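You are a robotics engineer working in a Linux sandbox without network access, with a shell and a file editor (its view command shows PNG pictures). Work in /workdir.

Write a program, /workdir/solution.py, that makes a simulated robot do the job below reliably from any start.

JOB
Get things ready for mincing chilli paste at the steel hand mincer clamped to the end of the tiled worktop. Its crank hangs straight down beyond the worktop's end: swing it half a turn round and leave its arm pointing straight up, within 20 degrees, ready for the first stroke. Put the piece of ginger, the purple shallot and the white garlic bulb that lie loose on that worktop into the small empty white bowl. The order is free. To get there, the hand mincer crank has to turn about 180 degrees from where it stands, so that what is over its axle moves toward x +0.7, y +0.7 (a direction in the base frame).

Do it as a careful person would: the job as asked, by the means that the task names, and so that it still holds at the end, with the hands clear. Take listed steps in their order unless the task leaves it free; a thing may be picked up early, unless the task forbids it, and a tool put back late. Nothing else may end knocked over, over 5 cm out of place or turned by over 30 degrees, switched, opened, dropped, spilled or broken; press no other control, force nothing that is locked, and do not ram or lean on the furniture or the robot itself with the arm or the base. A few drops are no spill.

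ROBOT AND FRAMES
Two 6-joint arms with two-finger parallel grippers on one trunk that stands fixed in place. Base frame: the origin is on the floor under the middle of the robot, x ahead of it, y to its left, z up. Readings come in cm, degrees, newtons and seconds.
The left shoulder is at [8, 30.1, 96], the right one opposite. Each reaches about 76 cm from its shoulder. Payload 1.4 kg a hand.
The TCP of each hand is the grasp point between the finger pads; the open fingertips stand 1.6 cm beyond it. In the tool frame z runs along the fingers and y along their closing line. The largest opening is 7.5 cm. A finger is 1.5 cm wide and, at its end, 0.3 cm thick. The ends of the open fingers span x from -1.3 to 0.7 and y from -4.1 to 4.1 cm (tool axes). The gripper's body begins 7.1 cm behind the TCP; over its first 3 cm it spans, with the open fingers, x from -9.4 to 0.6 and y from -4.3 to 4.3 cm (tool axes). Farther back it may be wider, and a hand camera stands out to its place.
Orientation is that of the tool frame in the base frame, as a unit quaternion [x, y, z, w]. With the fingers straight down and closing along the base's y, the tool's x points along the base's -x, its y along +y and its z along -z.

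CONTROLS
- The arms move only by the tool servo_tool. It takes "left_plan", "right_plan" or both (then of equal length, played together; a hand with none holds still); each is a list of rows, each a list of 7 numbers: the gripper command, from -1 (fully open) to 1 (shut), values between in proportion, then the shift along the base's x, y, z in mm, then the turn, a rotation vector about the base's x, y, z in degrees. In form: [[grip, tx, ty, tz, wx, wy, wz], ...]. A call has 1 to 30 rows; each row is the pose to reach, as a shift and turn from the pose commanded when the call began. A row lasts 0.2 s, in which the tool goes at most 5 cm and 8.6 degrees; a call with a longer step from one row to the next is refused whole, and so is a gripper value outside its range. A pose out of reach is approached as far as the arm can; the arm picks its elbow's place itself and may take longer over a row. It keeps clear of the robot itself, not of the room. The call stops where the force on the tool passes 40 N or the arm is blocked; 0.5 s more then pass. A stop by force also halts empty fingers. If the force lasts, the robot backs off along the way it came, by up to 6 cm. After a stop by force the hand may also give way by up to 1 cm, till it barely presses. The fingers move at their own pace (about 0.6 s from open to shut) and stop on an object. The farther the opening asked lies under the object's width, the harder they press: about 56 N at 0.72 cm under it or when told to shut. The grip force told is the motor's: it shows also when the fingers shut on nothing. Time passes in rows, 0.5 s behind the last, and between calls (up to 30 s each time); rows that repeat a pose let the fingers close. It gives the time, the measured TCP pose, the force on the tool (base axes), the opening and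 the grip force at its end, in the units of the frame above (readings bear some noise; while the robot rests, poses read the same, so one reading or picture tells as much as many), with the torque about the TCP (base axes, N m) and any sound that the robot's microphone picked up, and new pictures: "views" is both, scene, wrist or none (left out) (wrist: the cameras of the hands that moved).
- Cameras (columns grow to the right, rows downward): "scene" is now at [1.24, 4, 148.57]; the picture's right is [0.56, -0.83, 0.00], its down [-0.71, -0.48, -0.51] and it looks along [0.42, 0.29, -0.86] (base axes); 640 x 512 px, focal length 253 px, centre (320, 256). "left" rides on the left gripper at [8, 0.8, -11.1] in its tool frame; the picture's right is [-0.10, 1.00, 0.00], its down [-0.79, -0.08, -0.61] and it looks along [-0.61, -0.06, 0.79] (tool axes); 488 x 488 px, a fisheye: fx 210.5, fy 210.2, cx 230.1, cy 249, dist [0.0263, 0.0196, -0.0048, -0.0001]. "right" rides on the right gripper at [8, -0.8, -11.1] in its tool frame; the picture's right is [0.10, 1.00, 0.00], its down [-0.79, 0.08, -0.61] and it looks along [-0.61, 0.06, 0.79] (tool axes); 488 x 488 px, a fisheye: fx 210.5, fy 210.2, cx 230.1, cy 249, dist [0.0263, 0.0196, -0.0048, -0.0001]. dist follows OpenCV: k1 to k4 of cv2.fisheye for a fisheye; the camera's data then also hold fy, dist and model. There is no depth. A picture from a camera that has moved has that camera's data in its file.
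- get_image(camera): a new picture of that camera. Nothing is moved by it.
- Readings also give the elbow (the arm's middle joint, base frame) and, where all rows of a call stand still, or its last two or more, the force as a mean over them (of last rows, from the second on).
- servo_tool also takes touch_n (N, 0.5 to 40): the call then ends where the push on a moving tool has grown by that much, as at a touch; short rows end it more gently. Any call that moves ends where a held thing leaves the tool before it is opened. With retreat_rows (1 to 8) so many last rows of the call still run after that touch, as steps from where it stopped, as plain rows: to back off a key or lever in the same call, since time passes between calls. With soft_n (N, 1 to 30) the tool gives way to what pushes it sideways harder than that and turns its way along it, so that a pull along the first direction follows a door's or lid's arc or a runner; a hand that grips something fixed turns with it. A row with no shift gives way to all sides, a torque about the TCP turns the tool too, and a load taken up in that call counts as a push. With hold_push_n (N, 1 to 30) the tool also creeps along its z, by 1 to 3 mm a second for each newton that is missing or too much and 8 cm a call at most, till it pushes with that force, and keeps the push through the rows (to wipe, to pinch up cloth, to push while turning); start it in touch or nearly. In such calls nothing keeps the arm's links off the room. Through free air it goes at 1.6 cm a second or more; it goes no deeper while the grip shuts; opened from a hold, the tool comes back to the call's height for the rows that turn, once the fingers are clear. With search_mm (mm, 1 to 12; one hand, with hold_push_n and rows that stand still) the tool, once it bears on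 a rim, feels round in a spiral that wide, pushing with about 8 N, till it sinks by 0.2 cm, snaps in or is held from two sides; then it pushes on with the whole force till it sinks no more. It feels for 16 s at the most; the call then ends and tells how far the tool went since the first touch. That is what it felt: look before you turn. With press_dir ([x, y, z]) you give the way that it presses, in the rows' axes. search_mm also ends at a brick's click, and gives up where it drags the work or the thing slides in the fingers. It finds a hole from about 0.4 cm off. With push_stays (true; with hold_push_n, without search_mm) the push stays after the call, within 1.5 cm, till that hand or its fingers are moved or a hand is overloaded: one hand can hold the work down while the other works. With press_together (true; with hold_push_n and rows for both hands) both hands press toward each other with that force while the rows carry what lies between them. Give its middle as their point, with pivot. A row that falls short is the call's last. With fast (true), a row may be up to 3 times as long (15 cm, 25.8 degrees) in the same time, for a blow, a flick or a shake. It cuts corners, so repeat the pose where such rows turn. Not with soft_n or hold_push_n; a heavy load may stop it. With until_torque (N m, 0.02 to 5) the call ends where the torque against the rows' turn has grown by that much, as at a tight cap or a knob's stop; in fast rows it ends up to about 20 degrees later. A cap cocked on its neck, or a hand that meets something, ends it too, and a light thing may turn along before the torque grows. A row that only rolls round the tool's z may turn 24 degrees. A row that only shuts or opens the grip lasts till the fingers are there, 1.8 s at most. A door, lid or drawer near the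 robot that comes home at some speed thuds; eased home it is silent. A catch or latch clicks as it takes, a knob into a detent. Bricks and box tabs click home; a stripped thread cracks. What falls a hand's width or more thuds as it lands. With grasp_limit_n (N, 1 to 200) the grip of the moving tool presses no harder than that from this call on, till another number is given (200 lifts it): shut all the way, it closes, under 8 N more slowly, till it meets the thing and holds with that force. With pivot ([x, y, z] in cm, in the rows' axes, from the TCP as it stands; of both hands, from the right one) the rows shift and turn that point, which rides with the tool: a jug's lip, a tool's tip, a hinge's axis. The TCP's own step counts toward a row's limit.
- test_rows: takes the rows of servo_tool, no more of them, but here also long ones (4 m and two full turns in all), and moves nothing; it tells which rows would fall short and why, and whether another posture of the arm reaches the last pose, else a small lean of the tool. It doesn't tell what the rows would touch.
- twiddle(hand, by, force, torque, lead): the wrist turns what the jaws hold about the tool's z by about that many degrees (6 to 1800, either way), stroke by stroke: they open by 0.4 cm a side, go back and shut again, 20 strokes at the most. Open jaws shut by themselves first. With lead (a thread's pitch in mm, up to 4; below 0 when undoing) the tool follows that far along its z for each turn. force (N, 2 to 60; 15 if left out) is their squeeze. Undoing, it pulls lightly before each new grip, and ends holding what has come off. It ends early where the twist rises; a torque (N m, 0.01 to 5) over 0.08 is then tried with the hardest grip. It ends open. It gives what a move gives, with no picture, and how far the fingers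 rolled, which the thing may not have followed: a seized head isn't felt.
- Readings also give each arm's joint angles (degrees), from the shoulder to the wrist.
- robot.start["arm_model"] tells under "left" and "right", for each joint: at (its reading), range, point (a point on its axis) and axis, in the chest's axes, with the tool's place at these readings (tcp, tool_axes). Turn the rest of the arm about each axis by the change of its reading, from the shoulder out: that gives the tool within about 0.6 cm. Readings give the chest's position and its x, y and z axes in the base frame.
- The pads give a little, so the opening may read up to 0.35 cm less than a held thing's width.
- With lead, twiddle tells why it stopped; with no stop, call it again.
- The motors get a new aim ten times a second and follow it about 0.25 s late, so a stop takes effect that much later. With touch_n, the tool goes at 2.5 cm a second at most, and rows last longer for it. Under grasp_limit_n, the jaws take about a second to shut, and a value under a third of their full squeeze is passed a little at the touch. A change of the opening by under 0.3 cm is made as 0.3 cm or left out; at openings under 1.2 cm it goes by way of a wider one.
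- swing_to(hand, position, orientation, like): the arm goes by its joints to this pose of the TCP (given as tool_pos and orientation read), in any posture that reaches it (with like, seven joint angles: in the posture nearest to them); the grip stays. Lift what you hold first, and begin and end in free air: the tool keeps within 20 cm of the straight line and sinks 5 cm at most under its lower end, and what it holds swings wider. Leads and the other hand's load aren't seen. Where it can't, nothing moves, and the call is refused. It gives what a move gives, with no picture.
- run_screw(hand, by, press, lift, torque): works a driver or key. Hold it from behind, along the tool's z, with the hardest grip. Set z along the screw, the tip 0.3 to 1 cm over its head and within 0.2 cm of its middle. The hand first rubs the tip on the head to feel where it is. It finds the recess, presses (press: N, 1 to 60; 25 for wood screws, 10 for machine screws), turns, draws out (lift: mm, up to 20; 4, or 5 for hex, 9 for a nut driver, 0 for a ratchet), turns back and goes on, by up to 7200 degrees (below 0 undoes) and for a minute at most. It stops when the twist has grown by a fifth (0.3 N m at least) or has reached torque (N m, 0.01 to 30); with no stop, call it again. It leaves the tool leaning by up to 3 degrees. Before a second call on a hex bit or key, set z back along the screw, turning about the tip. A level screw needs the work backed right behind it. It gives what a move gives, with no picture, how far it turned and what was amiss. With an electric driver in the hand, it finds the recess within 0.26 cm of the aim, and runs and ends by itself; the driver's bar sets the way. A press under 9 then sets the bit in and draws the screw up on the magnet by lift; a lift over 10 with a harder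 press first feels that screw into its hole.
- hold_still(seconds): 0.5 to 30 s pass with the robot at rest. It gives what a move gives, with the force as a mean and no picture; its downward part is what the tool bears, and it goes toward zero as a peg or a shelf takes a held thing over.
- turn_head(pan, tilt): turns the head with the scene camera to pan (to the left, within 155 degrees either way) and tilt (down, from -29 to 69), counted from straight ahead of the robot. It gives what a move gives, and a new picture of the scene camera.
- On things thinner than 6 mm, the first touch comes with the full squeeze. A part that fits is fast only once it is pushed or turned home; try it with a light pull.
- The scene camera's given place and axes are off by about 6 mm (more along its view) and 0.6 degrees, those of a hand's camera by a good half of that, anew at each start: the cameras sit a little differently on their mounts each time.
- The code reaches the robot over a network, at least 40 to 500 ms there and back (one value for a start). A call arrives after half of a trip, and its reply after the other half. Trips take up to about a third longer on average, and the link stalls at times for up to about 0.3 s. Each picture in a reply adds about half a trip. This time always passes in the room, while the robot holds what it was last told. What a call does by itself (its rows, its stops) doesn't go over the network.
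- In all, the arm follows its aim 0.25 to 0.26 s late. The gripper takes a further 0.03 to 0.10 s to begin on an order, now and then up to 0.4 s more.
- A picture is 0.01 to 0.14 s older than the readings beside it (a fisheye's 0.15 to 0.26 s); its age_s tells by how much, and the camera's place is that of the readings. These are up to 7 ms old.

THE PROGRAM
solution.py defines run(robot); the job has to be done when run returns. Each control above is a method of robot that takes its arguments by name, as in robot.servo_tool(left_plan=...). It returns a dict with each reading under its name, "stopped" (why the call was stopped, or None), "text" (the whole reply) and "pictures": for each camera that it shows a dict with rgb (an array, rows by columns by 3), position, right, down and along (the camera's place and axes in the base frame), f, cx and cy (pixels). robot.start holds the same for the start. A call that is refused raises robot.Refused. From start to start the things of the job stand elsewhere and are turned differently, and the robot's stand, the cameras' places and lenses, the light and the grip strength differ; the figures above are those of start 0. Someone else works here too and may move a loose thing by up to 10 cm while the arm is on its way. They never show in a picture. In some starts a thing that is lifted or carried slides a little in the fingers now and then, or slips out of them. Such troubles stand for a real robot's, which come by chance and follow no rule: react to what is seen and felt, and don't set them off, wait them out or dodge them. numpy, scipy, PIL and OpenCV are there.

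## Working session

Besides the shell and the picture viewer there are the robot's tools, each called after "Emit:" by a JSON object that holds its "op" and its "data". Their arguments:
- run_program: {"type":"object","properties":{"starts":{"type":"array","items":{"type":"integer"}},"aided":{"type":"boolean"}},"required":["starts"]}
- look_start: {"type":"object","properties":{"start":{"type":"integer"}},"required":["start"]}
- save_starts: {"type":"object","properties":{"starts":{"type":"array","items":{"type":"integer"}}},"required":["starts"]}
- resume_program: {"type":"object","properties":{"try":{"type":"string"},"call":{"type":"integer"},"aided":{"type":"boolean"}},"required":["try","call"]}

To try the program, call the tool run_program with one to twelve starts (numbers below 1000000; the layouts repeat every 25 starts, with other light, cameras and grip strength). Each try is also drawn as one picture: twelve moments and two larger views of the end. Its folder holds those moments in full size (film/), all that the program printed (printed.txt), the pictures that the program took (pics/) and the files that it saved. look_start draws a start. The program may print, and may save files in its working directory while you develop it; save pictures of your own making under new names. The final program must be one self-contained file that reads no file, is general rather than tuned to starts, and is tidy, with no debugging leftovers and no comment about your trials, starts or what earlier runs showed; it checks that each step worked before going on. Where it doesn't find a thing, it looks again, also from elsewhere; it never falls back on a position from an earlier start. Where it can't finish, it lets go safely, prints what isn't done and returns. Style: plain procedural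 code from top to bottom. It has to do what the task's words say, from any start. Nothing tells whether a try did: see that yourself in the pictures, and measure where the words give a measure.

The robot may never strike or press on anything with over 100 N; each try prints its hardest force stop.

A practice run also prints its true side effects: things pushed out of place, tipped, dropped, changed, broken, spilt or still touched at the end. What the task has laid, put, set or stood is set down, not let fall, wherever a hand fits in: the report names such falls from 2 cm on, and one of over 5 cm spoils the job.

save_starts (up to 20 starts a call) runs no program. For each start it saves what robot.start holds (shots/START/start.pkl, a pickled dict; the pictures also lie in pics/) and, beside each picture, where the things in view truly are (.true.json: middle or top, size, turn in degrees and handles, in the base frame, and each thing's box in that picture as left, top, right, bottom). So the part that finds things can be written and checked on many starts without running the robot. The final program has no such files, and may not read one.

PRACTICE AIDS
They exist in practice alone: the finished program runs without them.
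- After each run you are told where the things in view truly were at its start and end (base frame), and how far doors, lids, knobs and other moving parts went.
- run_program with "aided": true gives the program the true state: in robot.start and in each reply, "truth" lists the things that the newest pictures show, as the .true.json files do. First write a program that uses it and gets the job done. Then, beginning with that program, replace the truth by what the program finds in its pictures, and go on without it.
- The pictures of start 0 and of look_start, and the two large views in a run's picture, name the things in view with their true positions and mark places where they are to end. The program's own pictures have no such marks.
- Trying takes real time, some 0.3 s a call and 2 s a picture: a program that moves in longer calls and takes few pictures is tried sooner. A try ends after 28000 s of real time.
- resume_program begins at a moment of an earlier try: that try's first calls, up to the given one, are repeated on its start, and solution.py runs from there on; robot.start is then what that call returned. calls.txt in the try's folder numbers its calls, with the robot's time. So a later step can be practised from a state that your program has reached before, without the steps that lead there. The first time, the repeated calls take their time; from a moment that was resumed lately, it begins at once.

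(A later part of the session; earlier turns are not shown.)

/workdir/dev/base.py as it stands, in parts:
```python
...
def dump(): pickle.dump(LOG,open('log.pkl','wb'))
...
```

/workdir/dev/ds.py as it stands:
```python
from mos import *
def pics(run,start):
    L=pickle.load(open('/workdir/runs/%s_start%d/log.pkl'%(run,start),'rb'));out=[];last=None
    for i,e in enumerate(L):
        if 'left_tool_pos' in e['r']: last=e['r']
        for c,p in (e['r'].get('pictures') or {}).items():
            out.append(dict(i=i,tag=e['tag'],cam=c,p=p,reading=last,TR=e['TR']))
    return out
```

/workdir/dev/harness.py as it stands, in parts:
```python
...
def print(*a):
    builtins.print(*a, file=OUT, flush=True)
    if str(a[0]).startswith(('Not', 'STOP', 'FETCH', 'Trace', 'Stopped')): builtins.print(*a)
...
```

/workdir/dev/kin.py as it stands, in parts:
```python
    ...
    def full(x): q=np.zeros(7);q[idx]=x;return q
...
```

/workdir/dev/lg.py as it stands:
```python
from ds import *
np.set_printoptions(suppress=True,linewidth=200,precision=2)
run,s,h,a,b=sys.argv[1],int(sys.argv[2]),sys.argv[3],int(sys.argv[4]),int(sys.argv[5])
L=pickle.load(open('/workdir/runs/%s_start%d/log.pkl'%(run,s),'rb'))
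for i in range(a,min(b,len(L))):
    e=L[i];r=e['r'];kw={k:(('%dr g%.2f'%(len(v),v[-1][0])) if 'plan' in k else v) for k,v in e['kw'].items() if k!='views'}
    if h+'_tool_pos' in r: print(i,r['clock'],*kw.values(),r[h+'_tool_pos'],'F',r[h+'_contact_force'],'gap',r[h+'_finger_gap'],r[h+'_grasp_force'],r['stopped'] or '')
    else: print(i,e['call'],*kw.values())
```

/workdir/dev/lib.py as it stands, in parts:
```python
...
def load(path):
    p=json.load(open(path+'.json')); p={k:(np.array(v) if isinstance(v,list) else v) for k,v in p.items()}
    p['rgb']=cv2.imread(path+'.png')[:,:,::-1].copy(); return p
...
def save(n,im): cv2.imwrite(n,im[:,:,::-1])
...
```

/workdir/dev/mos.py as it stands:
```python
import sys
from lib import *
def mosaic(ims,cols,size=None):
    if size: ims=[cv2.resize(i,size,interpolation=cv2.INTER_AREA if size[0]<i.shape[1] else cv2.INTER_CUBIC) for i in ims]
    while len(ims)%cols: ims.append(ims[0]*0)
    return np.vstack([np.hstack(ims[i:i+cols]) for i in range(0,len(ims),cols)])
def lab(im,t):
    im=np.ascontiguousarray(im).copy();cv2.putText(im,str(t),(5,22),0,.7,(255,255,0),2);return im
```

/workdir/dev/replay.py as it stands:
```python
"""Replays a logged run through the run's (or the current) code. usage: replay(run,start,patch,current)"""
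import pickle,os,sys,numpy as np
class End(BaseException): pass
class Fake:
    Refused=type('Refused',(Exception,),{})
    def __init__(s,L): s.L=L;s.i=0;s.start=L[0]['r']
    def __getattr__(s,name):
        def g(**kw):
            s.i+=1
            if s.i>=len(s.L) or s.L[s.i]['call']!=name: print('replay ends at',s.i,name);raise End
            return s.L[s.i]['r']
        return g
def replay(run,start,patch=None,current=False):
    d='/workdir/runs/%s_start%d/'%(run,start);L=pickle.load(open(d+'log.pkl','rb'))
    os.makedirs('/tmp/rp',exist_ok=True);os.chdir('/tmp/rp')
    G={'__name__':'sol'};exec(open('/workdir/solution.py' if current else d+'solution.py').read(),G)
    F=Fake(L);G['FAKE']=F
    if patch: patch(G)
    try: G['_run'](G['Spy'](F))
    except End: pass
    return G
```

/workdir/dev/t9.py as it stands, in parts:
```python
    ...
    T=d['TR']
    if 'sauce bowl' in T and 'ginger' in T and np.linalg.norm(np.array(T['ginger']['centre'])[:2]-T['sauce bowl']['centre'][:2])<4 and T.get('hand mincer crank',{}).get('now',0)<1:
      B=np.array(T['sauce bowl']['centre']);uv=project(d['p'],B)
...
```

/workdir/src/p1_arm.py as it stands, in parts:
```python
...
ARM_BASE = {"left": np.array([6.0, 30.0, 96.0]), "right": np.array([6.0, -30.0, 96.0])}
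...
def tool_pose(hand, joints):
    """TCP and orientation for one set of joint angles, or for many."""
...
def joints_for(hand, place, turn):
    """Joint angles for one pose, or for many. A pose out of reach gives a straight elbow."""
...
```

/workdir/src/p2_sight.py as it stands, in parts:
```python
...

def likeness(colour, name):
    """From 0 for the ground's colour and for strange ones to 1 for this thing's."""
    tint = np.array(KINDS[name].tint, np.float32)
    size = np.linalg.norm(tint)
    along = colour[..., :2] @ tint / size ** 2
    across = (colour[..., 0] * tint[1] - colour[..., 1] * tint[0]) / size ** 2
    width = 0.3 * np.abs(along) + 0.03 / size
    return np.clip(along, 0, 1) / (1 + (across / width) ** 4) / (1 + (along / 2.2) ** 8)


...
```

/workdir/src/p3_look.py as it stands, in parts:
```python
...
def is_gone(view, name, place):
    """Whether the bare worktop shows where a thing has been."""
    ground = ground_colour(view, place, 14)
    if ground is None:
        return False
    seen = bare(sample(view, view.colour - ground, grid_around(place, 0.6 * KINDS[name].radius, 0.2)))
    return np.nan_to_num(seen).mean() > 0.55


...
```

```bash
cd /workdir; f(){ grep -v "stock\|  bowl" runs/020_start$1/dbg.txt | cut -c1-170; }; f 7 | head -12; echo; f 10 | sed -n '8,32p'; f 10 | tail -22 | head -18; echo; f 14 | head -9; echo; f 12 | sed -n '8,16p'; grep "^crank\| grip" runs/020_start12/dbg.txt
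```

```text
survey 6.8 ['bowl', 'plate', 'ginger', 'garlic', 'shallot'] []
  plan ginger left 0.0 5.1 room 2.4 depth 0.75 fall 1.4 [-20.  62.  61.  57.   0.  58.] [-36.  70.  46.  34.  18. 107.]
  plan ginger right 122.9 0.2 room 2.4 depth 0.75 fall 0.5 [ 43.  86.  14.  80.   0. 121.] [19. 66. 50. 52.  6. 87.]
  near ginger 3.3000000000000003 shift [-0.04 -0.43  0.  ] off [0.02 0.49 2.98] landmark [0.22 0.68 0.07]
  near ginger 0 shift [0.01 0.08 0.  ] off [-0.09 -0.2  -0.14] landmark [0.08 0.41 0.17]
  near ginger 0 shift [0.09 0.04 0.  ] off [-0.11 -0.13  0.04] landmark [-0.03  0.29  0.21]
  lifted ginger gap 3.46 in tool [0.15 0.08 1.03] believed [-0.16  0.    0.89] shift [ 2.01 -0.24  0.  ]
  release 109.1 fall 1.8 [-0.35 -0.61 -0.09]
FETCH FAILED ginger
survey 88.9 ['bowl', 'plate', 'garlic', 'shallot', 'ginger'] []
  plan ginger left 0.4 7.3 room 1.8 depth 0.87 fall 2.2 [-17.  63.  58.  54.   7.  58.] [ -39.   70.   48.   25.  -21. -106.]
  plan ginger right 122.9 0.9 room 1.9 depth 0.75 fall 0.5 [ 42.  86.  14.  80.   0. 116.] [20. 65. 52. 44. 10. 87.]

  release 10.6 fall 2.4 [0.35 0.61 0.65]
   down ginger from bowl [ 0.4 -0.3  6.2]
   after ginger from bowl [ 1.2 -0.4  2.8]
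  plan garlic left 0.0 9.1 room 2.4 depth 0.70 fall 0.8 [-26.  53.  79.  49.   0. -62.] [-25.  74.  43.  14.   1. -69.]
  plan garlic right 1.2 6.7 room 2.5 depth 0.95 fall 1.1 [47. 59. 65. 35. 14. 33.] [24. 73. 44. 14. -1. 49.]
  near garlic 4.3 shift [ 0.03 -0.04  0.  ] off [-0.07 -0.19  4.05] landmark [-0.14  0.07 -0.46]
  near garlic 0 shift [ 0.   -0.17  0.  ] off [0.01 0.1  0.07] landmark [-0.19  0.18 -0.43]
  lifted garlic gap 3.94 in tool [-0.33 -0.2   0.74] believed [-0.33  0.    0.8 ] shift [-0.19 -0.26  0.  ]
  release 6.1 fall 1.0 [ 0.    3.   -0.18]
   down garlic from bowl [0.6 2.5 6. ]
   after garlic from bowl [-0.7  2.2  3.5]
  plan shallot left 0.0 7.0 room 6.8 depth 0.70 fall 1.0 [-20.  63.  60.  57.   0. -44.] [-30.  74.  44.  14.  -2.  49.]
  plan shallot right 2.0 5.4 room 9.8 depth 0.95 fall 0.5 [47. 63. 64. 17. 14. 19.] [ 25.  63.  63.   5.  -0. -10.]
  near shallot 3.7 shift [-0.    0.03  0.  ] off [-0.1  -0.01  3.46] landmark [ 0.15  0.15 -0.06]
  near shallot 0 shift [0.14 0.   0.  ] off [-0.31  0.05 -0.28] landmark [ 0.02  0.12 -0.06]
  near shallot 0 shift [0.02 0.07 0.  ] off [-0.04 -0.06  0.04] landmark [ 0.01  0.05 -0.06]
  lifted shallot gap 2.55 in tool [-0.17 -0.76  0.76] believed [-0.41  0.    0.73] shift [-0.64 -1.21  0.  ]
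  release 6.9 fall 0.4 [ 1.04 -0.6  -0.28]
   down shallot from bowl [ 1.5 -1.1  6.2]
   after shallot from bowl [ 3.4 -2.1  4.9]
survey 263.0 ['plate', 'shallot', 'bowl'] ['ginger', 'garlic']
  plan shallot left 138.1 5.5 room 0.2 depth 1.66 fall 0.5 [-29.  90.  14. 102. -12. -11.] [-27.  70.  50.  11.   0. -30.]
  plan shallot right 136.2 5.0 room 0.2 depth 1.66 fall 0.3 [ 14.  89.  14.  88. -26.  32.] [ 25.  64.  61.   6.   0. -10.]
FETCH FAILED shallot
survey 297.1 ['plate', 'shallot', 'bowl'] ['ginger', 'garlic']
survey 365.9 ['plate', 'shallot', 'bowl'] ['ginger', 'garlic']
  plan shallot left 138.0 5.8 room 0.2 depth 1.66 fall 0.7 [-29.  90.  14. 102. -12. -11.] [-27.  70.  50.  11.   0. -30.]
  plan shallot right 136.0 5.1 room 0.2 depth 1.66 fall 0.3 [ 14.  89.  14.  88. -26.  32.] [ 25.  64.  62.   5.   0. -10.]
FETCH FAILED shallot
survey 401.6 ['plate', 'shallot', 'bowl'] ['ginger', 'garlic']
  plan shallot left 137.3 6.0 room 0.2 depth 1.62 fall 0.9 [-29.  88.  14.  96. -13.  -9.] [-27.  70.  49.  12.   0. -30.]
  plan shallot right 135.3 5.0 room 0.2 depth 1.62 fall 0.3 [ 15.  88.  14.  82. -21.  36.] [ 25.  64.  61.   6.   0. -10.]
FETCH FAILED shallot
survey 413.4 ['plate', 'shallot', 'bowl', 'garlic'] ['ginger']
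  plan garlic left 123.5 142.8 room 2.0 depth 0.70 fall 3.9 [-26.  87.  14.  80.   0. -74.] [ -10.   72.   47.   12.    4. -106.]
  plan garlic right 121.6 222.5 room 2.0 depth 0.70 fall 0.6 [ 22.  86.  14.  80.   0. -26.] [28. 85. 14. 81.  0. 88.]
FETCH FAILED garlic
survey 419.4 ['plate', 'shallot', 'bowl', 'garlic'] ['ginger']
  plan garlic left 123.6 143.9 room 1.9 depth 0.70 fall 3.9 [-26.  87.  14.  80.   0. -74.] [ -10.   72.   47.   12.    4. -106.]
  plan garlic right 121.6 222.5 room 1.9 depth 0.70 fall 0.6 [ 22.  86.  14.  80.   0. -26.] [28. 85. 14. 81.  0. 88.]
FETCH FAILED garlic
  grip 18 True (0.92, 0.0) [-0.65 -0.12  0.26]
  grip 13 True (0.71, 0.0) [-0.98 -0.02  0.4 ]

survey 6.5 ['bowl', 'plate', 'ginger', 'garlic', 'shallot'] []
  plan ginger left 0.4 8.3 room 3.3 depth 0.87 fall 2.0 [-28.  63.  57.  55.  -7. -60.] [-23.  72.  48.  12.   2. -48.]
  plan ginger right 1.4 7.3 room 5.0 depth 1.01 fall 1.4 [40. 63. 59. 34.  3.  7.] [ 28.  74.  43.  15.   1. -29.]
  near ginger 3.3000000000000003 shift [0.34 0.1  0.  ] off [-0.32 -0.27  3.15] landmark [-0.23 -0.24  0.04]
  near ginger 0 shift [0.32 0.09 0.  ] off [-0.27 -0.13 -0.37] landmark [-0.55 -0.4   0.07]
  near ginger 0 shift [-0.2  -0.17  0.  ] off [ 0.13  0.18 -0.15] landmark [-0.41 -0.22  0.1 ]
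  lifted ginger gap 3.45 in tool [0.83 0.9  0.38] believed [-0.51 -0.    1.  ] shift [-0.86 -0.17  0.  ]
  release 110.4 fall 0.8 [-0.35  0.61 -1.06]
FETCH FAILED ginger

   down ginger from bowl [ 0.9 -0.4  5. ]
   after ginger from bowl [ 1.2 -0.6  2.8]
  plan garlic left 2.4 5.7 room 1.5 depth 0.95 fall 1.6 [-39.  68.  54.  23. -16. -22.] [-26.  61.  66.   4.   0.  10.]
  plan garlic right 1.2 5.9 room 2.1 depth 0.95 fall 0.8 [27. 61. 63. 33.  6. 13.] [27. 70. 51. 10. -0. 50.]
  near garlic 4.3 shift [0.05 0.12 0.  ] off [-0.08 -0.01  4.26] landmark [-0.08 -0.11 -0.15]
STOPPED 72 servo_tool stopped in row 2 (right hand): the force on the tool passed its limit at 40 N (the readings are from after the stop); the commanded pose is now the 
FETCH FAILED garlic
survey 115.0 ['bowl', 'plate', 'garlic', 'shallot'] ['ginger']
  plan garlic left 2.3 5.9 room 1.6 depth 0.95 fall 0.2 [-39.  68.  53.  24. -16. -22.] [-26.  62.  65.   4.  -0.  10.]
  grip 18 True (0.92, 0.08) [-1.54  1.68  0.47]
  grip 13 True (1.23, 0.0) [-0.94  2.03 -0.04]
  grip 7 True (0.7, 0.0) [-1.33  1.95  0.03]
crank 181.6 seen 175 true 176.6 6(6):2.0/-1.2 13(13):3.1/-1.2 20(20):4.1/-1.1 27(26):4.8/-1.2 35(33):6.2/-1.1 41(39):6.2/-1.1 48(45):6.7/-1.1 54(51):7.1/-1.1 58(57):7.6/-1.5 64(64):8.5/-1.6 73(72):8.8/-1.7 82(81):8.2/-1.7 96(94):7.6/-1.4 108(106):7.0/-1.3 120(118):6.5/-1.1 131(128):6.1/-1.0 140(137):5.8/-1.0 151(147):5.7/-1.4 160(157):5.2/-1.6 169(165):4.8/-1.7 177(172):4.7/-1.7 182(177):4.5/-1.7
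```

```bash
cd /workdir/dev; python3 lg.py 020 12 right 66 74 | cut -c1-150; python3 lg.py 020 12 left 173 194 | cut -c1-130; python3 -c "
from ds import *
D=pics('020',12)
ims=[lab(d['p']['rgb'],d['i']) for d in D if d['i'] in range(64,92) and d['cam']=='right'][:4]
save('/tmp/a.png',mosaic(ims,4))
"
```

```text
66 100.9 1r g-1.00 [56.5, -5.86, 80.59] F [0.4, -0.4, 1.4] gap 7.5 0.1 
67 get_image right
68 103.0 3r g-1.00 [56.88, -5.68, 76.95] F [8.3, 2.4, -0.4] gap 7.5 0.0 
69 104.0 2r g-1.00 [56.44, -5.84, 76.19] F [4.6, 1.8, 0.8] gap 7.5 0.1 
70 105.1 2r g-1.00 [56.39, -5.89, 76.14] F [-4.7, -0.3, 0.5] gap 7.5 0.0 
71 106.2 2r g-1.00 [56.75, -5.84, 76.44] F [-7.3, -1.3, 1.1] gap 7.5 0.0 
72 107.4 2r g-1.00 [56.53, -5.77, 75.69] F [-0.3, -0.4, 2.0] gap 7.49 0.1 stopped in row 2 (right hand): the force on the tool passed its limit at 40 
73 109.3 6r g-1.00 [56.24, -5.86, 82.49] F [-1.7, -1.7, -3.5] gap 7.5 0.1 
173 262.6 4r g1.00 6 [68.51, 52.46, 79.5] F [-1.6, -1.3, 1.0] gap 2.11 7.9 
174 263.9 3r g1.00 [67.9, 51.33, 79.63] F [5.3, 3.1, -0.1] gap 2.09 7.1 
175 265.0 2r g1.00 [67.0, 50.4, 79.87] F [6.7, 3.3, -3.8] gap 2.08 6.4 
176 266.1 2r g1.00 [66.11, 49.48, 80.25] F [7.2, 3.6, -4.9] gap 2.08 6.6 
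177 267.2 2r g1.00 [65.26, 48.57, 80.7] F [4.6, 3.9, -2.3] gap 2.09 7.5 
178 268.4 3r g1.00 [64.43, 47.73, 81.45] F [5.3, 4.0, -5.2] gap 2.1 7.8 
179 269.7 3r g1.00 [63.67, 47.01, 82.23] F [5.5, 3.5, -7.4] gap 2.11 8.3 
180 271.0 3r g1.00 [62.96, 46.29, 83.16] F [4.7, 2.7, -8.1] gap 2.14 9.1 
181 272.3 3r g1.00 [62.38, 45.71, 84.06] F [4.4, 2.7, -7.0] gap 2.14 10.2 
182 274.6 3r g1.00 [61.79, 45.27, 84.65] F [1.3, 0.6, -1.1] gap 2.16 4.9 stopped in row 3 (left hand): the arm was blocked (hand o
183 277.6 9r g1.00 [61.22, 44.73, 85.83] F [2.3, 0.4, -1.8] gap 2.17 6.5 stopped in row 9 (left hand): the arm was blocked (hand o
184 280.8 10r g1.00 [60.76, 44.25, 87.34] F [2.4, 0.9, -1.9] gap 2.18 6.8 stopped in row 10 (left hand): the arm was blocked (hand
185 284.0 10r g1.00 [60.51, 44.03, 89.1] F [1.4, 0.3, -1.2] gap 2.18 6.6 stopped in row 10 (left hand): the arm was blocked (hand 
186 287.1 10r g1.00 [60.54, 44.22, 91.57] F [0.9, 0.3, -1.8] gap 2.15 5.3 stopped in row 10 (left hand): the arm was blocked (hand
187 290.8 10r g1.00 [60.9, 44.65, 93.75] F [-1.4, -0.6, -1.3] gap 2.18 1.0 stopped in row 10 (left hand): the arm was blocked (han
188 294.3 9r g1.00 [61.7, 45.52, 95.82] F [-1.1, -1.8, -0.5] gap 2.14 1.5 stopped in row 9 (left hand): the arm was blocked (hand 
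189 297.5 9r g1.00 [62.64, 46.4, 97.48] F [0.4, -0.5, -1.0] gap 2.08 1.7 stopped in row 9 (left hand): the arm was blocked (hand o
190 300.3 8r g1.00 [63.53, 47.18, 98.67] F [-0.3, -0.1, -0.1] gap 2.06 4.7 stopped in row 8 (left hand): the arm was blocked (hand
191 302.4 7r g1.00 [64.32, 48.35, 100.14] F [-5.4, -2.5, -5.2] gap 2.1 7.0 
192 303.7 3r g1.00 [65.35, 49.4, 100.99] F [-7.2, -4.3, -4.1] gap 2.12 7.6 
193 304.9 3r g1.00 [66.38, 50.52, 101.47] F [-5.7, -3.7, -3.1] gap 2.11 7.6 
```

View /tmp/a.png

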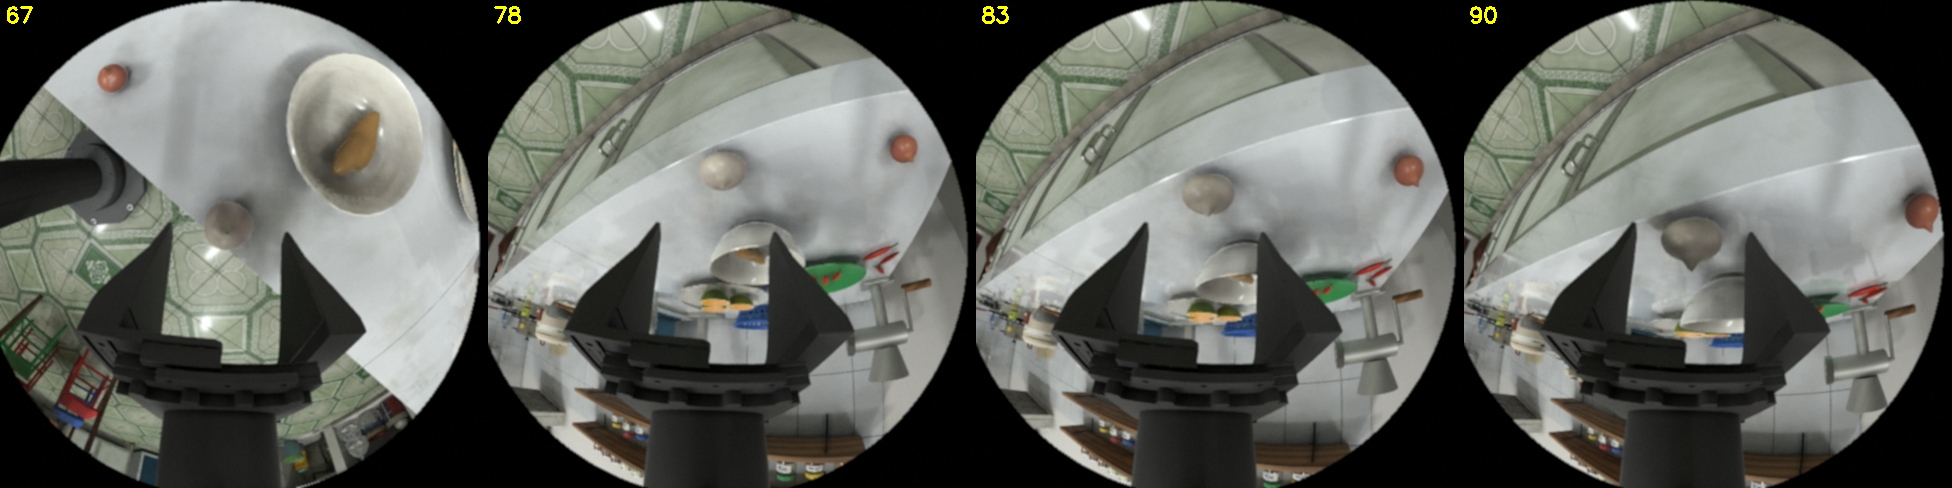

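```bash
cd /workdir/dev; cat > r2.py <<'E'
from replay import *
from scipy.spatial.transform import Rotation
exec(open('/workdir/src/p1_arm.py').read())
np.set_printoptions(suppress=True,linewidth=200,precision=2)
def cmds(run,s):
    L=pickle.load(open('/workdir/runs/%s_start%d/log.pkl'%(run,s),'rb'));out=[]
    meas=lambda r,h:(np.array(r[h+'_tool_pos']),Rotation.from_quat(r[h+'_orientation']))
    C={h:meas(L[0]['r'],h) for h in ARM_BASE};M=dict(C)
    for i,e in enumerate(L):
        if e['call']!='servo_tool': continue
        h='left' if 'left_plan' in e['kw'] else 'right';rows=np.array(e['kw'][h+'_plan']);r=e['r']
        c0=joints_for(h,*C[h]);m0=joints_for(h,*M[h])
        C[h]=(C[h][0]+rows[-1,1:4]/10,Rotation.from_rotvec(rows[-1,4:],degrees=True)*C[h][1]);M[h]=meas(r,h)
        if r['stopped']: C[h]=M[h]
        out.append((i,h,len(rows),c0,m0,joints_for(h,*C[h]),joints_for(h,*M[h]),r['stopped']))
    return out
if __name__=='__main__':
  for i,h,n,c0,m0,c1,m1,st in cmds('020',12):
    if 63<=i<=72 or 79<=i<=90: print(i,n,'dc',c1-c0,'dm',m1-m0,'lead',c1-m1)
E
python3 r2.py
```

```text
63 1 dc [ 0.05  1.41 -2.52  0.99 -0.09  0.25] dm [ 0.01  1.85 -3.45  1.55 -0.15  0.03] lead [-0.25  0.54 -0.01  0.03 -0.56  0.51]
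64 2 dc [ 0.    1.47  2.9  -4.37 -0.    0.  ] dm [-0.05  1.41  2.44 -4.03 -0.21  0.07] lead [-0.2   0.59  0.45 -0.32 -0.35  0.44]
65 2 dc [-0.2   0.59  0.45 -0.32 -0.35  0.44] dm [-0.08  0.4   0.81 -0.52 -0.21  0.75] lead [-0.32  0.79  0.08 -0.12 -0.49  0.13]
66 1 dc [0. 0. 0. 0. 0. 0.] dm [0. 0. 0. 0. 0. 0.] lead [-0.32  0.79  0.08 -0.12 -0.49  0.13]
68 3 dc [ 0.26  3.22  2.03 -5.99  0.31 -0.33] dm [ 0.03  3.61  1.52 -5.85 -0.1  -0.12] lead [-0.1   0.4   0.59 -0.25 -0.08 -0.08]
69 2 dc [-0.1   0.4   0.59 -0.25 -0.08 -0.08] dm [ 0.01  0.    1.62 -0.91  0.11  0.17] lead [-0.21  0.79 -0.45  0.41 -0.26 -0.33]
70 2 dc [-0.11  0.4  -1.03  0.66 -0.19 -0.25] dm [-0.04  0.16 -0.26  0.37 -0.01 -0.07] lead [-0.28  1.03 -1.22  0.7  -0.43 -0.51]
71 2 dc [-0.07  0.23 -0.77  0.29 -0.17 -0.18] dm [-0.18  0.98 -2.58  1.56 -0.37 -0.56] lead [-0.17  0.28  0.58 -0.58 -0.24 -0.13]
72 2 dc [ 0.26 -0.36  1.46 -1.59  0.05  0.35] dm [ 0.09 -0.08  2.05 -2.17 -0.19  0.21] lead [0. 0. 0. 0. 0. 0.]
79 1 dc [ 0.22  0.05 -0.41  0.36  0.15  0.27] dm [ 0.09  0.4  -0.92  0.14  0.06  0.16] lead [ 0.3   0.41  0.26 -0.35  0.45  0.24]
80 2 dc [-0.    1.44  3.05 -4.49 -0.    0.  ] dm [ 0.1   0.95  3.16 -4.7   0.11  0.02] lead [ 0.2   0.9   0.15 -0.14  0.34  0.22]
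81 2 dc [ 0.2   0.9   0.15 -0.14  0.34  0.22] dm [ 0.12  0.74  0.62 -0.41  0.2   0.05] lead [ 0.28  1.05 -0.32  0.13  0.48  0.39]
82 1 dc [0. 0. 0. 0. 0. 0.] dm [0. 0. 0. 0. 0. 0.] lead [ 0.28  1.05 -0.32  0.13  0.48  0.39]
84 3 dc [-0.09  2.24  3.97 -7.16 -0.29 -0.08] dm [-0.1   2.44  3.32 -6.74  0.08  0.02] lead [ 0.29  0.86  0.33 -0.29  0.11  0.29]
85 2 dc [ 0.29  0.86  0.33 -0.29  0.11  0.29] dm [ 0.32  0.64  1.   -0.74  0.02  0.05] lead [ 0.26  1.07 -0.33  0.16  0.2   0.53]
86 2 dc [-0.03  0.22 -0.67  0.45  0.09  0.24] dm [ 0.02  0.28 -0.34  0.18  0.07  0.48] lead [ 0.21  1.02 -0.66  0.43  0.22  0.29]
87 2 dc [-0.05 -0.06 -0.33  0.27  0.02 -0.24] dm [ 0.03  0.1  -0.24  0.28  0.06 -0.09] lead [ 0.13  0.86 -0.76  0.41  0.17  0.13]
88 2 dc [-0.08 -0.16 -0.09 -0.01 -0.04 -0.15] dm [-0.06  0.03 -0.62  0.44 -0.1  -0.05] lead [ 0.11  0.67 -0.23 -0.04  0.22  0.03]
89 1 dc [0. 0. 0. 0. 0. 0.] dm [-0.    0.02 -0.05  0.02 -0.   -0.  ] lead [ 0.12  0.64 -0.18 -0.06  0.23  0.03]
```

```bash
cd /workdir/dev; cat > r3.py <<'E'
from r2 import *
R=[]
for run,ss in (('018',(1,2,3,4,5)),('020',(7,8,9,10,11,12,13,14))):
  for s in ss:
    for h in ARM_BASE:
      X=[x for x in cmds(run,s) if x[1]==h]
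      for k,(i,_,n,c0,m0,c1,m1,st) in enumerate(X):
        if st: break
        p0,p1=tool_pose(h,c0)[0],tool_pose(h,c1)[0]
        if p1[1]>35 and p1[0]>45: break
        if p1[2]<90 and np.abs(c1-c0).max()>0.01: R.append(dict(s=s,h=h,n=n,d=p1-p0,dc=c1-c0,l0=c0-m0,l1=c1-m1,c=c1,z=p1[2],e=tool_pose(h,m1)[0]-p1))
pickle.dump(R,open('/tmp/R.pkl','wb'))
def st(name,sel):
    S=[r for r in R if sel(r)];l=np.array([r['l1'] for r in S]);e=np.array([r['e'] for r in S])
    print(name,len(S),'lead',l.mean(0),l.std(0),'e',e.mean(0),e.std(0))
st('all',lambda r:1)
st('down',lambda r:r['d'][2]<-2 and np.hypot(*r['d'][:2])<1)
st('up',lambda r:r['d'][2]>2 and np.hypot(*r['d'][:2])<1)
st('small',lambda r:np.linalg.norm(r['d'])<1.5)
for s in (1,2,3,4,5,7,8,9,10,11,12,13,14):
  for h in ARM_BASE:
    if sum(r['s']==s and r['h']==h for r in R)>10: st('%d%s'%(s,h[0]),lambda r:r['s']==s and r['h']==h)
# small steps: response vs loading
S=[r for r in R if np.linalg.norm(r['d'])<1.5]
import matplotlib; matplotlib.use('Agg')
E
python3 r3.py 2>&1 | cut -c1-170 | head -30; python3 - <<'E'
import pickle,numpy as np,cv2
R=pickle.load(open('/tmp/R.pkl','rb'));ims=[]
for j in range(4):
    im=np.full((400,400,3),255,np.uint8)
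    for g in range(-3,4): cv2.line(im,(200+60*g,0),(200+60*g,400),(200,200,200) if g else (0,0,0));cv2.line(im,(0,200+60*g),(400,200+60*g),(200,200,200) if g else (0,0,0))
    for r in R:
        x=np.clip(r['l0'][j]+r['dc'][j],-3.2,3.2);y=r['l1'][j]
        cv2.circle(im,(int(200+60*x),int(200-60*y)),1,(0,0,255) if np.linalg.norm(r['d'])<1.5 else (255,0,0),-1)
    ims.append(im)
cv2.imwrite('/tmp/a.png',np.hstack(ims))
E
```

```text
all 968 lead [ 0.01  0.26  0.04 -0.08  0.01 -0.03] [0.17 0.84 0.73 0.67 0.29 0.26] e [ 0.07 -0.02  0.25] [0.36 0.25 0.91]
down 147 lead [ 0.02  0.66  0.32 -0.42  0.05 -0.01] [0.14 0.34 0.58 0.44 0.22 0.22] e [ 0.18 -0.01  0.7 ] [0.15 0.16 0.25]
up 97 lead [ 0.01 -1.   -0.48  0.34  0.01 -0.01] [0.1  0.28 0.71 0.46 0.12 0.11] e [-0.26  0.   -1.13] [0.14 0.2  0.28]
small 450 lead [ 0.01  0.48  0.12  0.    0.   -0.05] [0.17 0.8  0.7  0.74 0.3  0.24] e [ 0.19 -0.04  0.54] [0.45 0.31 0.95]
1l 69 lead [ 0.02  0.34  0.07 -0.15 -0.04 -0.06] [0.16 0.85 0.71 0.58 0.23 0.28] e [ 0.07 -0.06  0.34] [0.34 0.25 0.92]
2r 64 lead [ 0.03  0.03 -0.27  0.17  0.01 -0.01] [0.19 0.79 0.77 0.59 0.26 0.22] e [-0.02 -0.03 -0.1 ] [0.23 0.17 0.74]
3l 56 lead [-0.04  0.43  0.25  0.05  0.09 -0.01] [0.18 1.06 0.83 1.03 0.32 0.22] e [ 0.29 -0.07  0.59] [0.74 0.36 1.36]
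4l 40 lead [-0.07  0.55  0.14 -0.19 -0.04 -0.04] [0.19 1.   0.62 0.6  0.32 0.29] e [ 0.18 -0.04  0.57] [0.51 0.28 1.24]
4r 82 lead [-0.03  0.39  0.16 -0.23  0.11 -0.12] [0.13 0.71 0.61 0.42 0.21 0.24] e [0.05 0.13 0.38] [0.24 0.22 0.71]
5l 38 lead [ 0.06  0.28 -0.13 -0.06 -0.01  0.09] [0.21 0.99 0.53 0.49 0.29 0.27] e [-0.02 -0.04  0.13] [0.24 0.17 0.76]
5r 21 lead [ 0.13  0.52 -0.03  0.    0.04  0.05] [0.15 0.83 0.7  0.53 0.35 0.27] e [ 0.18 -0.01  0.48] [0.35 0.28 0.91]
7l 63 lead [-0.04  0.12 -0.12 -0.14  0.13 -0.  ] [0.14 0.64 0.56 0.5  0.22 0.22] e [-0.03  0.1   0.02] [0.25 0.14 0.58]
7r 40 lead [ 0.01  0.15 -0.15 -0.01  0.03 -0.14] [0.13 0.8  0.51 0.46 0.22 0.25] e [-0.03 -0.    0.04] [0.18 0.14 0.69]
8l 39 lead [-0.04  0.26 -0.03 -0.13 -0.11  0.07] [0.15 0.72 0.54 0.41 0.3  0.25] e [ 0.01 -0.01  0.2 ] [0.17 0.12 0.62]
8r 25 lead [ 0.04  0.5  -0.27 -0.17 -0.01 -0.02] [0.14 0.63 0.51 0.53 0.21 0.3 ] e [-0.02 -0.04  0.27] [0.18 0.17 0.62]
9l 62 lead [ 0.02  0.52 -0.3   0.2  -0.04 -0.03] [0.13 1.   0.57 0.71 0.35 0.23] e [ 0.06 -0.06  0.36] [0.45 0.33 1.15]
10l 58 lead [ 0.04  0.36 -0.01  0.04 -0.08 -0.01] [0.17 0.82 0.59 0.79 0.29 0.24] e [ 0.07 -0.11  0.36] [0.37 0.35 1.13]
10r 22 lead [ 0.02  0.49  0.05 -0.07  0.    0.04] [0.15 0.69 0.53 0.61 0.19 0.29] e [0.09 0.04 0.51] [0.24 0.17 0.83]
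11l 70 lead [ 0.06  0.31  0.06  0.02  0.05 -0.06] [0.19 0.73 0.59 0.91 0.3  0.28] e [ 0.12 -0.09  0.33] [0.43 0.27 0.87]
12l 51 lead [-0.07 -0.41  1.11 -0.58 -0.01 -0.01] [0.18 0.88 1.14 0.81 0.31 0.21] e [ 0.21 -0.06  0.14] [0.42 0.26 0.96]
13l 21 lead [ 0.03  0.23 -0.04 -0.14 -0.06 -0.01] [0.12 0.68 0.76 0.49 0.35 0.3 ] e [-0.01 -0.04  0.11] [0.19 0.18 0.65]
13r 43 lead [ 0.05  0.13  0.03 -0.09  0.1   0.02] [0.17 0.7  0.58 0.51 0.23 0.28] e [0.03 0.01 0.1 ] [0.28 0.19 0.81]
14l 23 lead [ 0.    0.19  0.3  -0.28  0.01  0.04] [0.19 0.78 0.66 0.58 0.34 0.23] e [ 0.08 -0.04  0.3 ] [0.2  0.14 0.76]
14r 69 lead [ 0.04  0.08 -0.   -0.02 -0.05 -0.06] [0.15 0.75 0.7  0.58 0.27 0.26] e [ 0.05 -0.02  0.04] [0.22 0.15 0.74]
Traceback (most recent call last):
  File "/workdir/dev/r3.py", line 25, in <module>
    import matplotlib; matplotlib.use('Agg')
    ^^^^^^^^^^^^^^^^^
ModuleNotFoundError: No module named 'matplotlib'
```

View /tmp/a.png

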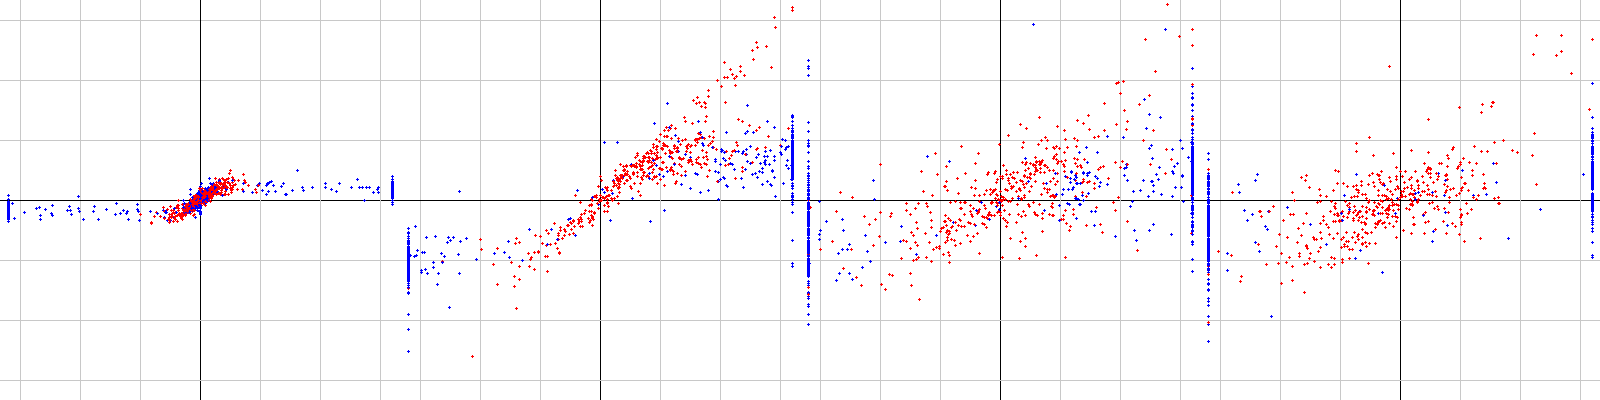

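```bash
cd /workdir/dev; cat > r4.py <<'E'
from r2 import *
for run,ss in (('018',(1,3,7)),('020',(7,10,11,12,14))):
  for s in ss:
    L=pickle.load(open('/workdir/runs/%s_start%d/log.pkl'%(run,s),'rb'))
    i0=[i for i,e in enumerate(L) if e['kw'].get('grasp_limit_n')==6][-1];best=None
    for i,h,n,c0,m0,c1,m1,st in cmds(run,s):
        if i<=i0 or L[i]['kw']['left_plan'][-1][0]<0.9: continue
        row=np.array(L[i]['kw']['left_plan'][-1]);p,R=tool_pose(h,c0);p=p+row[1:4]/10;R=Rotation.from_rotvec(row[4:],degrees=True)*R
        pm,Rm=tool_pose(h,m1);x=(np.linalg.norm(p-pm),np.degrees((R*Rm.inv()).magnitude()),joints_for(h,p,R)-m1,m1)
        if s==12 and 179<=i<=192: print('   ',i,'%.1f cm %.1f deg'%x[:2],x[2].round(1),x[3].round(),bool(st))
        if best is None or x[0]>best[0]: best=x
    print(run,s,'%.1f cm %.1f deg'%best[:2],best[2].round(1),best[3].round())
E
python3 r4.py
```

```text
018 1 5.8 cm 10.6 deg [-0.2 -2.6 -1.3 -5.7 -0.6 -1.5] [  11.   39.  128.  -52.  -32. -103.]
018 3 5.6 cm 10.5 deg [-0.1 -2.3 -1.3 -6.4 -0.3 -1.3] [  19.   34.  138.  -58.  -24. -100.]
018 7 8.2 cm 12.7 deg [-1.4 -6.2 -0.1 -4.7 -3.4 -2.9] [  12.   51.  121.  -58.  -28. -101.]
020 7 5.2 cm 9.5 deg [ 0.2 -2.  -1.7 -5.2 -1.  -1. ] [  10.   32.  129.  -44.  -33. -102.]
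020 10 6.3 cm 11.5 deg [-0.  -2.6 -1.3 -6.9 -0.5 -1.3] [  14.   38.  123.  -49.  -30. -102.]
020 11 6.3 cm 11.1 deg [-0.2 -2.6 -1.5 -6.1 -1.1 -1.8] [ 17.  40. 122. -52. -23. -99.]
    179 2.9 cm 4.6 deg [-0.5 -2.4  1.1 -2.6  1.1 -0.8] [  12.   58.  106.  -58.  -30. -105.] False
    180 3.9 cm 6.3 deg [-0.4 -2.6  0.6 -3.5  0.8 -1. ] [  11.   55.  110.  -58.  -31. -105.] False
    181 5.0 cm 8.2 deg [-0.4 -3.2  0.4 -4.7  0.2 -1.1] [  11.   53.  112.  -58.  -31. -106.] False
    182 6.4 cm 10.7 deg [-0.4 -3.8  0.1 -6.3  0.  -1.3] [  10.   50.  114.  -57.  -32. -106.] True
    183 7.1 cm 12.3 deg [-0.4 -3.5 -1.  -6.7 -0.4 -2. ] [  10.   48.  117.  -57.  -32. -106.] True
    184 7.6 cm 14.2 deg [-0.2 -3.1 -1.4 -8.3 -0.9 -2.2] [   9.   44.  119.  -55.  -32. -106.] True
    185 7.6 cm 14.4 deg [ 0.2 -3.1 -1.3 -8.6 -0.5 -2.3] [   9.   41.  120.  -53.  -33. -106.] True
    186 6.9 cm 13.6 deg [ 0.3 -2.7 -1.2 -7.8 -0.6 -2.9] [   9.   37.  120.  -50.  -33. -106.] True
    187 7.0 cm 13.2 deg [ 0.6 -3.  -1.2 -7.  -0.6 -2.9] [   9.   34.  118.  -46.  -33. -105.] True
    188 6.6 cm 12.1 deg [ 0.6 -3.4 -0.8 -5.8 -1.3 -3.1] [  10.   32.  115.  -42.  -32. -105.] True
    189 6.1 cm 10.7 deg [ 1.  -3.  -1.  -4.9 -1.  -2.6] [  11.   32.  111.  -37.  -32. -104.] True
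    190 5.7 cm 9.8 deg [ 1.1 -2.2 -1.6 -4.4 -1.8 -2. ] [  12.   31.  107.  -32.  -30. -104.] True
    191 4.6 cm 8.3 deg [ 1.  -1.2 -1.4 -4.5 -1.9 -1.3] [  13.   32.  103.  -29.  -29. -104.] False
    192 3.6 cm 6.6 deg [ 0.9 -0.6 -1.2 -3.5 -2.1 -1. ] [  14.   33.   98.  -25.  -28. -104.] False
020 12 7.6 cm 14.2 deg [-0.2 -3.1 -1.4 -8.3 -0.9 -2.2] [   9.   44.  119.  -55.  -32. -106.]
020 14 5.5 cm 9.4 deg [ 0.1 -2.8 -0.9 -5.1 -0.8 -1. ] [   8.   43.  116.  -48.  -34. -101.]
```

```bash
cd /workdir/dev; python3 - <<'E'
import pickle
L=pickle.load(open('/workdir/runs/020_start14/log.pkl','rb'));print([i for i,e in enumerate(L) if e['kw'].get('grasp_limit_n')==6])
L=pickle.load(open('/workdir/runs/020_start12/log.pkl','rb'));print(L[184]['r']['text'][:300]);print([k for k in L[184]['r']])
E
python3 lg.py 020 14 left 193 210 | cut -c1-100; grep "shift \[" ../runs/020_start12/dbg.txt | grep lifted | cut -c1-130; grep " grip" ../runs/020_start14/dbg.txt; python3 -c "
from ds import *
ims=[]
for s in (12,14):
  D=[d for d in pics('020',s) if d['cam']=='left'][-1:]
  ims+=[lab(d['p']['rgb'],d['i']) for d in D]
save('/tmp/a.png',np.hstack(ims+[cv2.resize(cv2.imread(sorted(glob.glob('/workdir/runs/020_start12/film/*'))[10])[:,:,::-1],(610,488))]))
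"; ls ../runs/020_start12/film/
```

```text
[191]
clock: 280.8
left_tool_pos: [60.76, 44.25, 87.34]
left_orientation: [0.742, -0.277, 0.277, -0.544]
left_contact_force: [2.4, 0.9, -1.9]
left_torque: [0.04, 0.0, 0.11]
left_finger_gap: 2.18
left_grasp_force: 6.8
left_joint angles: [-9.2, 44.1, 0.0, 118.7, -55.2, 122.2, 106.1]
left_elbow: [26.09, 33.2
['stopped', 'text', 'clock', 'left_tool_pos', 'left_orientation', 'left_contact_force', 'left_torque', 'left_finger_gap', 'left_grasp_force', 'left_joint angles', 'left_elbow', 'right_tool_pos', 'right_orientation', 'right_contact_force', 'right_torque', 'right_finger_gap', 'right_grasp_force', 'right_joint angles', 'right_elbow', "left joints allow a turn about the tool's z of", 'chest position', 'chest axes', 'head pan, tilt', 'stops so far', 'stopped in row 10 (left hand)', 'truth', 'pictures']
193 278.6 2r g1.00 [67.43, 49.43, 77.95] F [5.7, 1.7, -1.5] gap 2.1 4.3 
194 279.6 2r g1.00 [66.47, 48.44, 78.49] F [8.3, 3.1, -7.0] gap 2.12 5.4 
195 280.7 2r g1.00 [65.58, 47.55, 79.06] F [6.7, 2.2, -5.0] gap 2.12 6.0 
196 281.7 2r g1.00 [64.74, 46.68, 79.82] F [7.1, 2.3, -6.1] gap 2.15 7.0 
197 282.8 2r g1.00 [63.98, 45.9, 80.64] F [5.1, 3.1, -5.8] gap 2.15 6.7 
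198 283.9 2r g1.00 [63.28, 45.2, 81.63] F [6.1, 2.9, -5.9] gap 2.17 7.9 
199 284.9 2r g1.00 [62.63, 44.54, 82.75] F [5.5, 2.2, -6.0] gap 2.2 9.0 
200 286.0 2r g1.00 [62.06, 43.96, 84.03] F [4.6, 2.3, -8.1] gap 2.2 9.3 
201 287.6 2r g1.00 [61.67, 43.6, 85.12] F [2.8, 0.1, -6.5] gap 2.23 5.4 
202 288.8 2r g1.00 [61.32, 43.26, 86.4] F [-1.7, -0.2, -4.6] gap 2.23 6.2 
203 290.0 2r g1.00 [61.11, 43.35, 88.24] F [2.6, -0.1, -3.1] gap 2.23 4.9 
204 291.2 3r g1.00 [61.16, 43.41, 90.24] F [-1.4, -0.3, -6.6] gap 2.23 4.9 
205 292.3 2r g1.00 [61.36, 43.64, 92.19] F [-1.8, -0.6, -6.6] gap 2.23 5.9 
206 293.4 2r g1.00 [61.9, 44.2, 94.06] F [-3.4, -2.5, -5.5] gap 2.23 6.3 
207 294.6 3r g1.00 [62.63, 44.97, 95.64] F [-1.0, -2.1, -5.4] gap 2.23 5.1 
208 295.7 2r g1.00 [63.43, 45.82, 96.9] F [-2.0, -2.3, -5.3] gap 2.23 4.9 
209 296.7 2r g1.00 [64.14, 46.59, 97.88] F [-6.8, -3.6, -2.5] gap 2.23 5.7 
  lifted ginger gap 3.47 in tool [-0.69 -0.43  0.93] believed [-0.34  0.    0.79] shift [-1.41  0.17  0.  ]
  lifted garlic gap 4.02 in tool [-0.12  0.19  0.66] believed [ 0.12 -0.    0.93] shift [-1.48  0.52  0.  ]
  lifted shallot gap 2.66 in tool [-0.8  -0.08  1.  ] believed [-0.46  0.    0.76] shift [-0.99  0.36  0.  ]
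  grip 18 True (0.92, 0.0) [-0.99  0.76  0.36]
  grip 13 True (0.69, 0.0) [-1.06  0.88  0.36]
  grip 7 True (0.66, 0.0) [-1.11  0.87  0.35]
00_0s.png
01_19s.png
02_48s.png
03_64s.png
04_95s.png
05_114s.png
06_140s.png
07_167s.png
08_208s.png
09_238s.png
10_297s.png
11_325s.png
```

View /tmp/a.png

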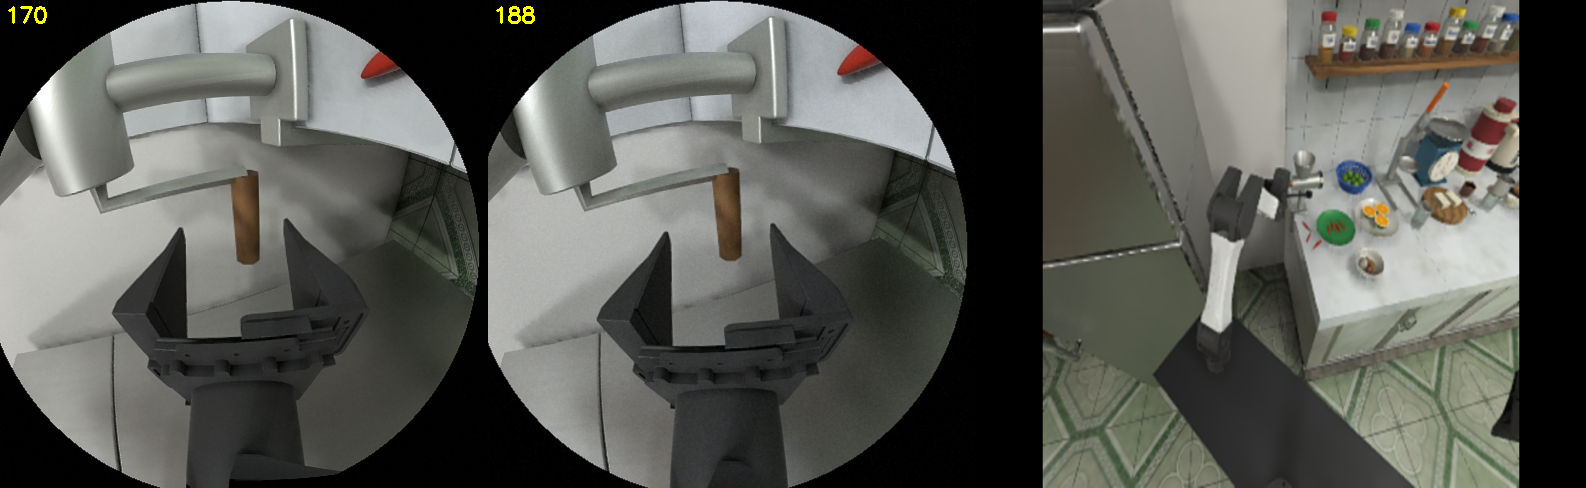

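```bash
cd /workdir; grep -h "stock bowl" runs/018_start*/dbg.txt runs/020_start*/dbg.txt | awk '{print substr($4,1,4),$5,$6,$7}' | tr '\n' ';' | cut -c1-2200; cd dev; cat > r5.py <<'E'
from replay import *
from mos import *
ims=[]
def patch(G):
    sp=G['spot']
    def spot(view,name,middle,reach,allowed=None):
        r=sp(view,name,middle,reach,allowed)
        if name=='bowl' and view.camera=='scene' and len(ims)<8:
            B=np.r_[G['TR']['sauce bowl']['centre'][:2],79.45];P=G['grid_around'](B,15,0.1)
            col=view.colour-G['ground_colour'](view,middle,max(reach,10)+9)
            a=G['sample'](view,view.lens['rgb'].astype(np.float32),P);b=G['sample'](view,G['likeness'](col,'bowl').astype(np.float32),P)
            ims.append(np.vstack([lab(np.nan_to_num(a).astype(np.uint8),'%.2f %s'%(view.score,view.info)),np.dstack([np.nan_to_num(b)*255]*3).astype(np.uint8)]))
            if len(ims)==5: raise End
        return r
    G['spot']=spot
replay('020',10,patch)
save('/tmp/a.png',np.hstack(ims))
E
python3 r5.py
```

```text
0.85 (18, 5.9) True;0.51 None False in;0.52 (26, 6.17) True;0.83 (30, 5.95) True;0.66 (31, 5.92) True;0.74 (24, 5.98) True;0.54 (29, 5.91) True;0.86 (31, 5.93) True;0.66 (31, 5.99) True;0.67 (31, 6.01) True;0.67 (31, 5.99) True;0.66 (31, 6.01) True;0.67 (31, 5.98) True;0.67 (31, 6.0) True;0.57 (31, 5.97) True;0.85 (32, 6.16) True;0.57 (32, 6.21) True;0.80 (30, 6.05) True;0.46 None False in;0.49 (14, 5.9) True;0.81 (29, 6.05) True;0.47 None False in;0.47 None False in;0.47 None False in;0.48 (32, 6.04) True;0.48 None False in;0.47 None False in;0.49 (12, 5.91) False;0.47 (32, 6.05) True;0.49 (12, 5.89) False;0.48 None False in;0.49 (12, 5.89) False;0.47 (32, 6.04) True;0.47 None False in;0.47 None False in;0.47 None False in;0.47 (32, 6.07)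 True;0.49 None False in;0.48 (12, 5.88) False;0.47 None False in;0.47 (32, 6.07) True;0.47 (14, 5.88) True;0.48 (13, 5.9) True;0.87 (28, 6.07) True;0.49 None False in;0.49 (30, 6.04) True;0.83 (19, 5.95) True;0.63 (23, 6.02) True;0.52 (25, 6.01) True;0.84 (30, 6.05) True;0.57 (30, 5.95) True;0.86 (29, 6.01) True;0.86 (29, 6.0) True;0.54 (30, 5.98) True;0.81 (30, 6.03) True;0.79 (30, 6.17) True;0.80 (30, 6.15) True;0.81 (30, 6.18) True;0.80 (30, 6.14) True;0.79 (30, 6.13) True;0.81 (30, 6.16) True;0.81 (30, 6.17) True;0.90 (18, 6.23) True;0.60 (22, 6.08) True;0.85 (27, 5.92) True;0.52 None False in;0.50 None False in;0.49 None False in;0.48 (29, 6.09) True;
FETCH FAILED shallot
```

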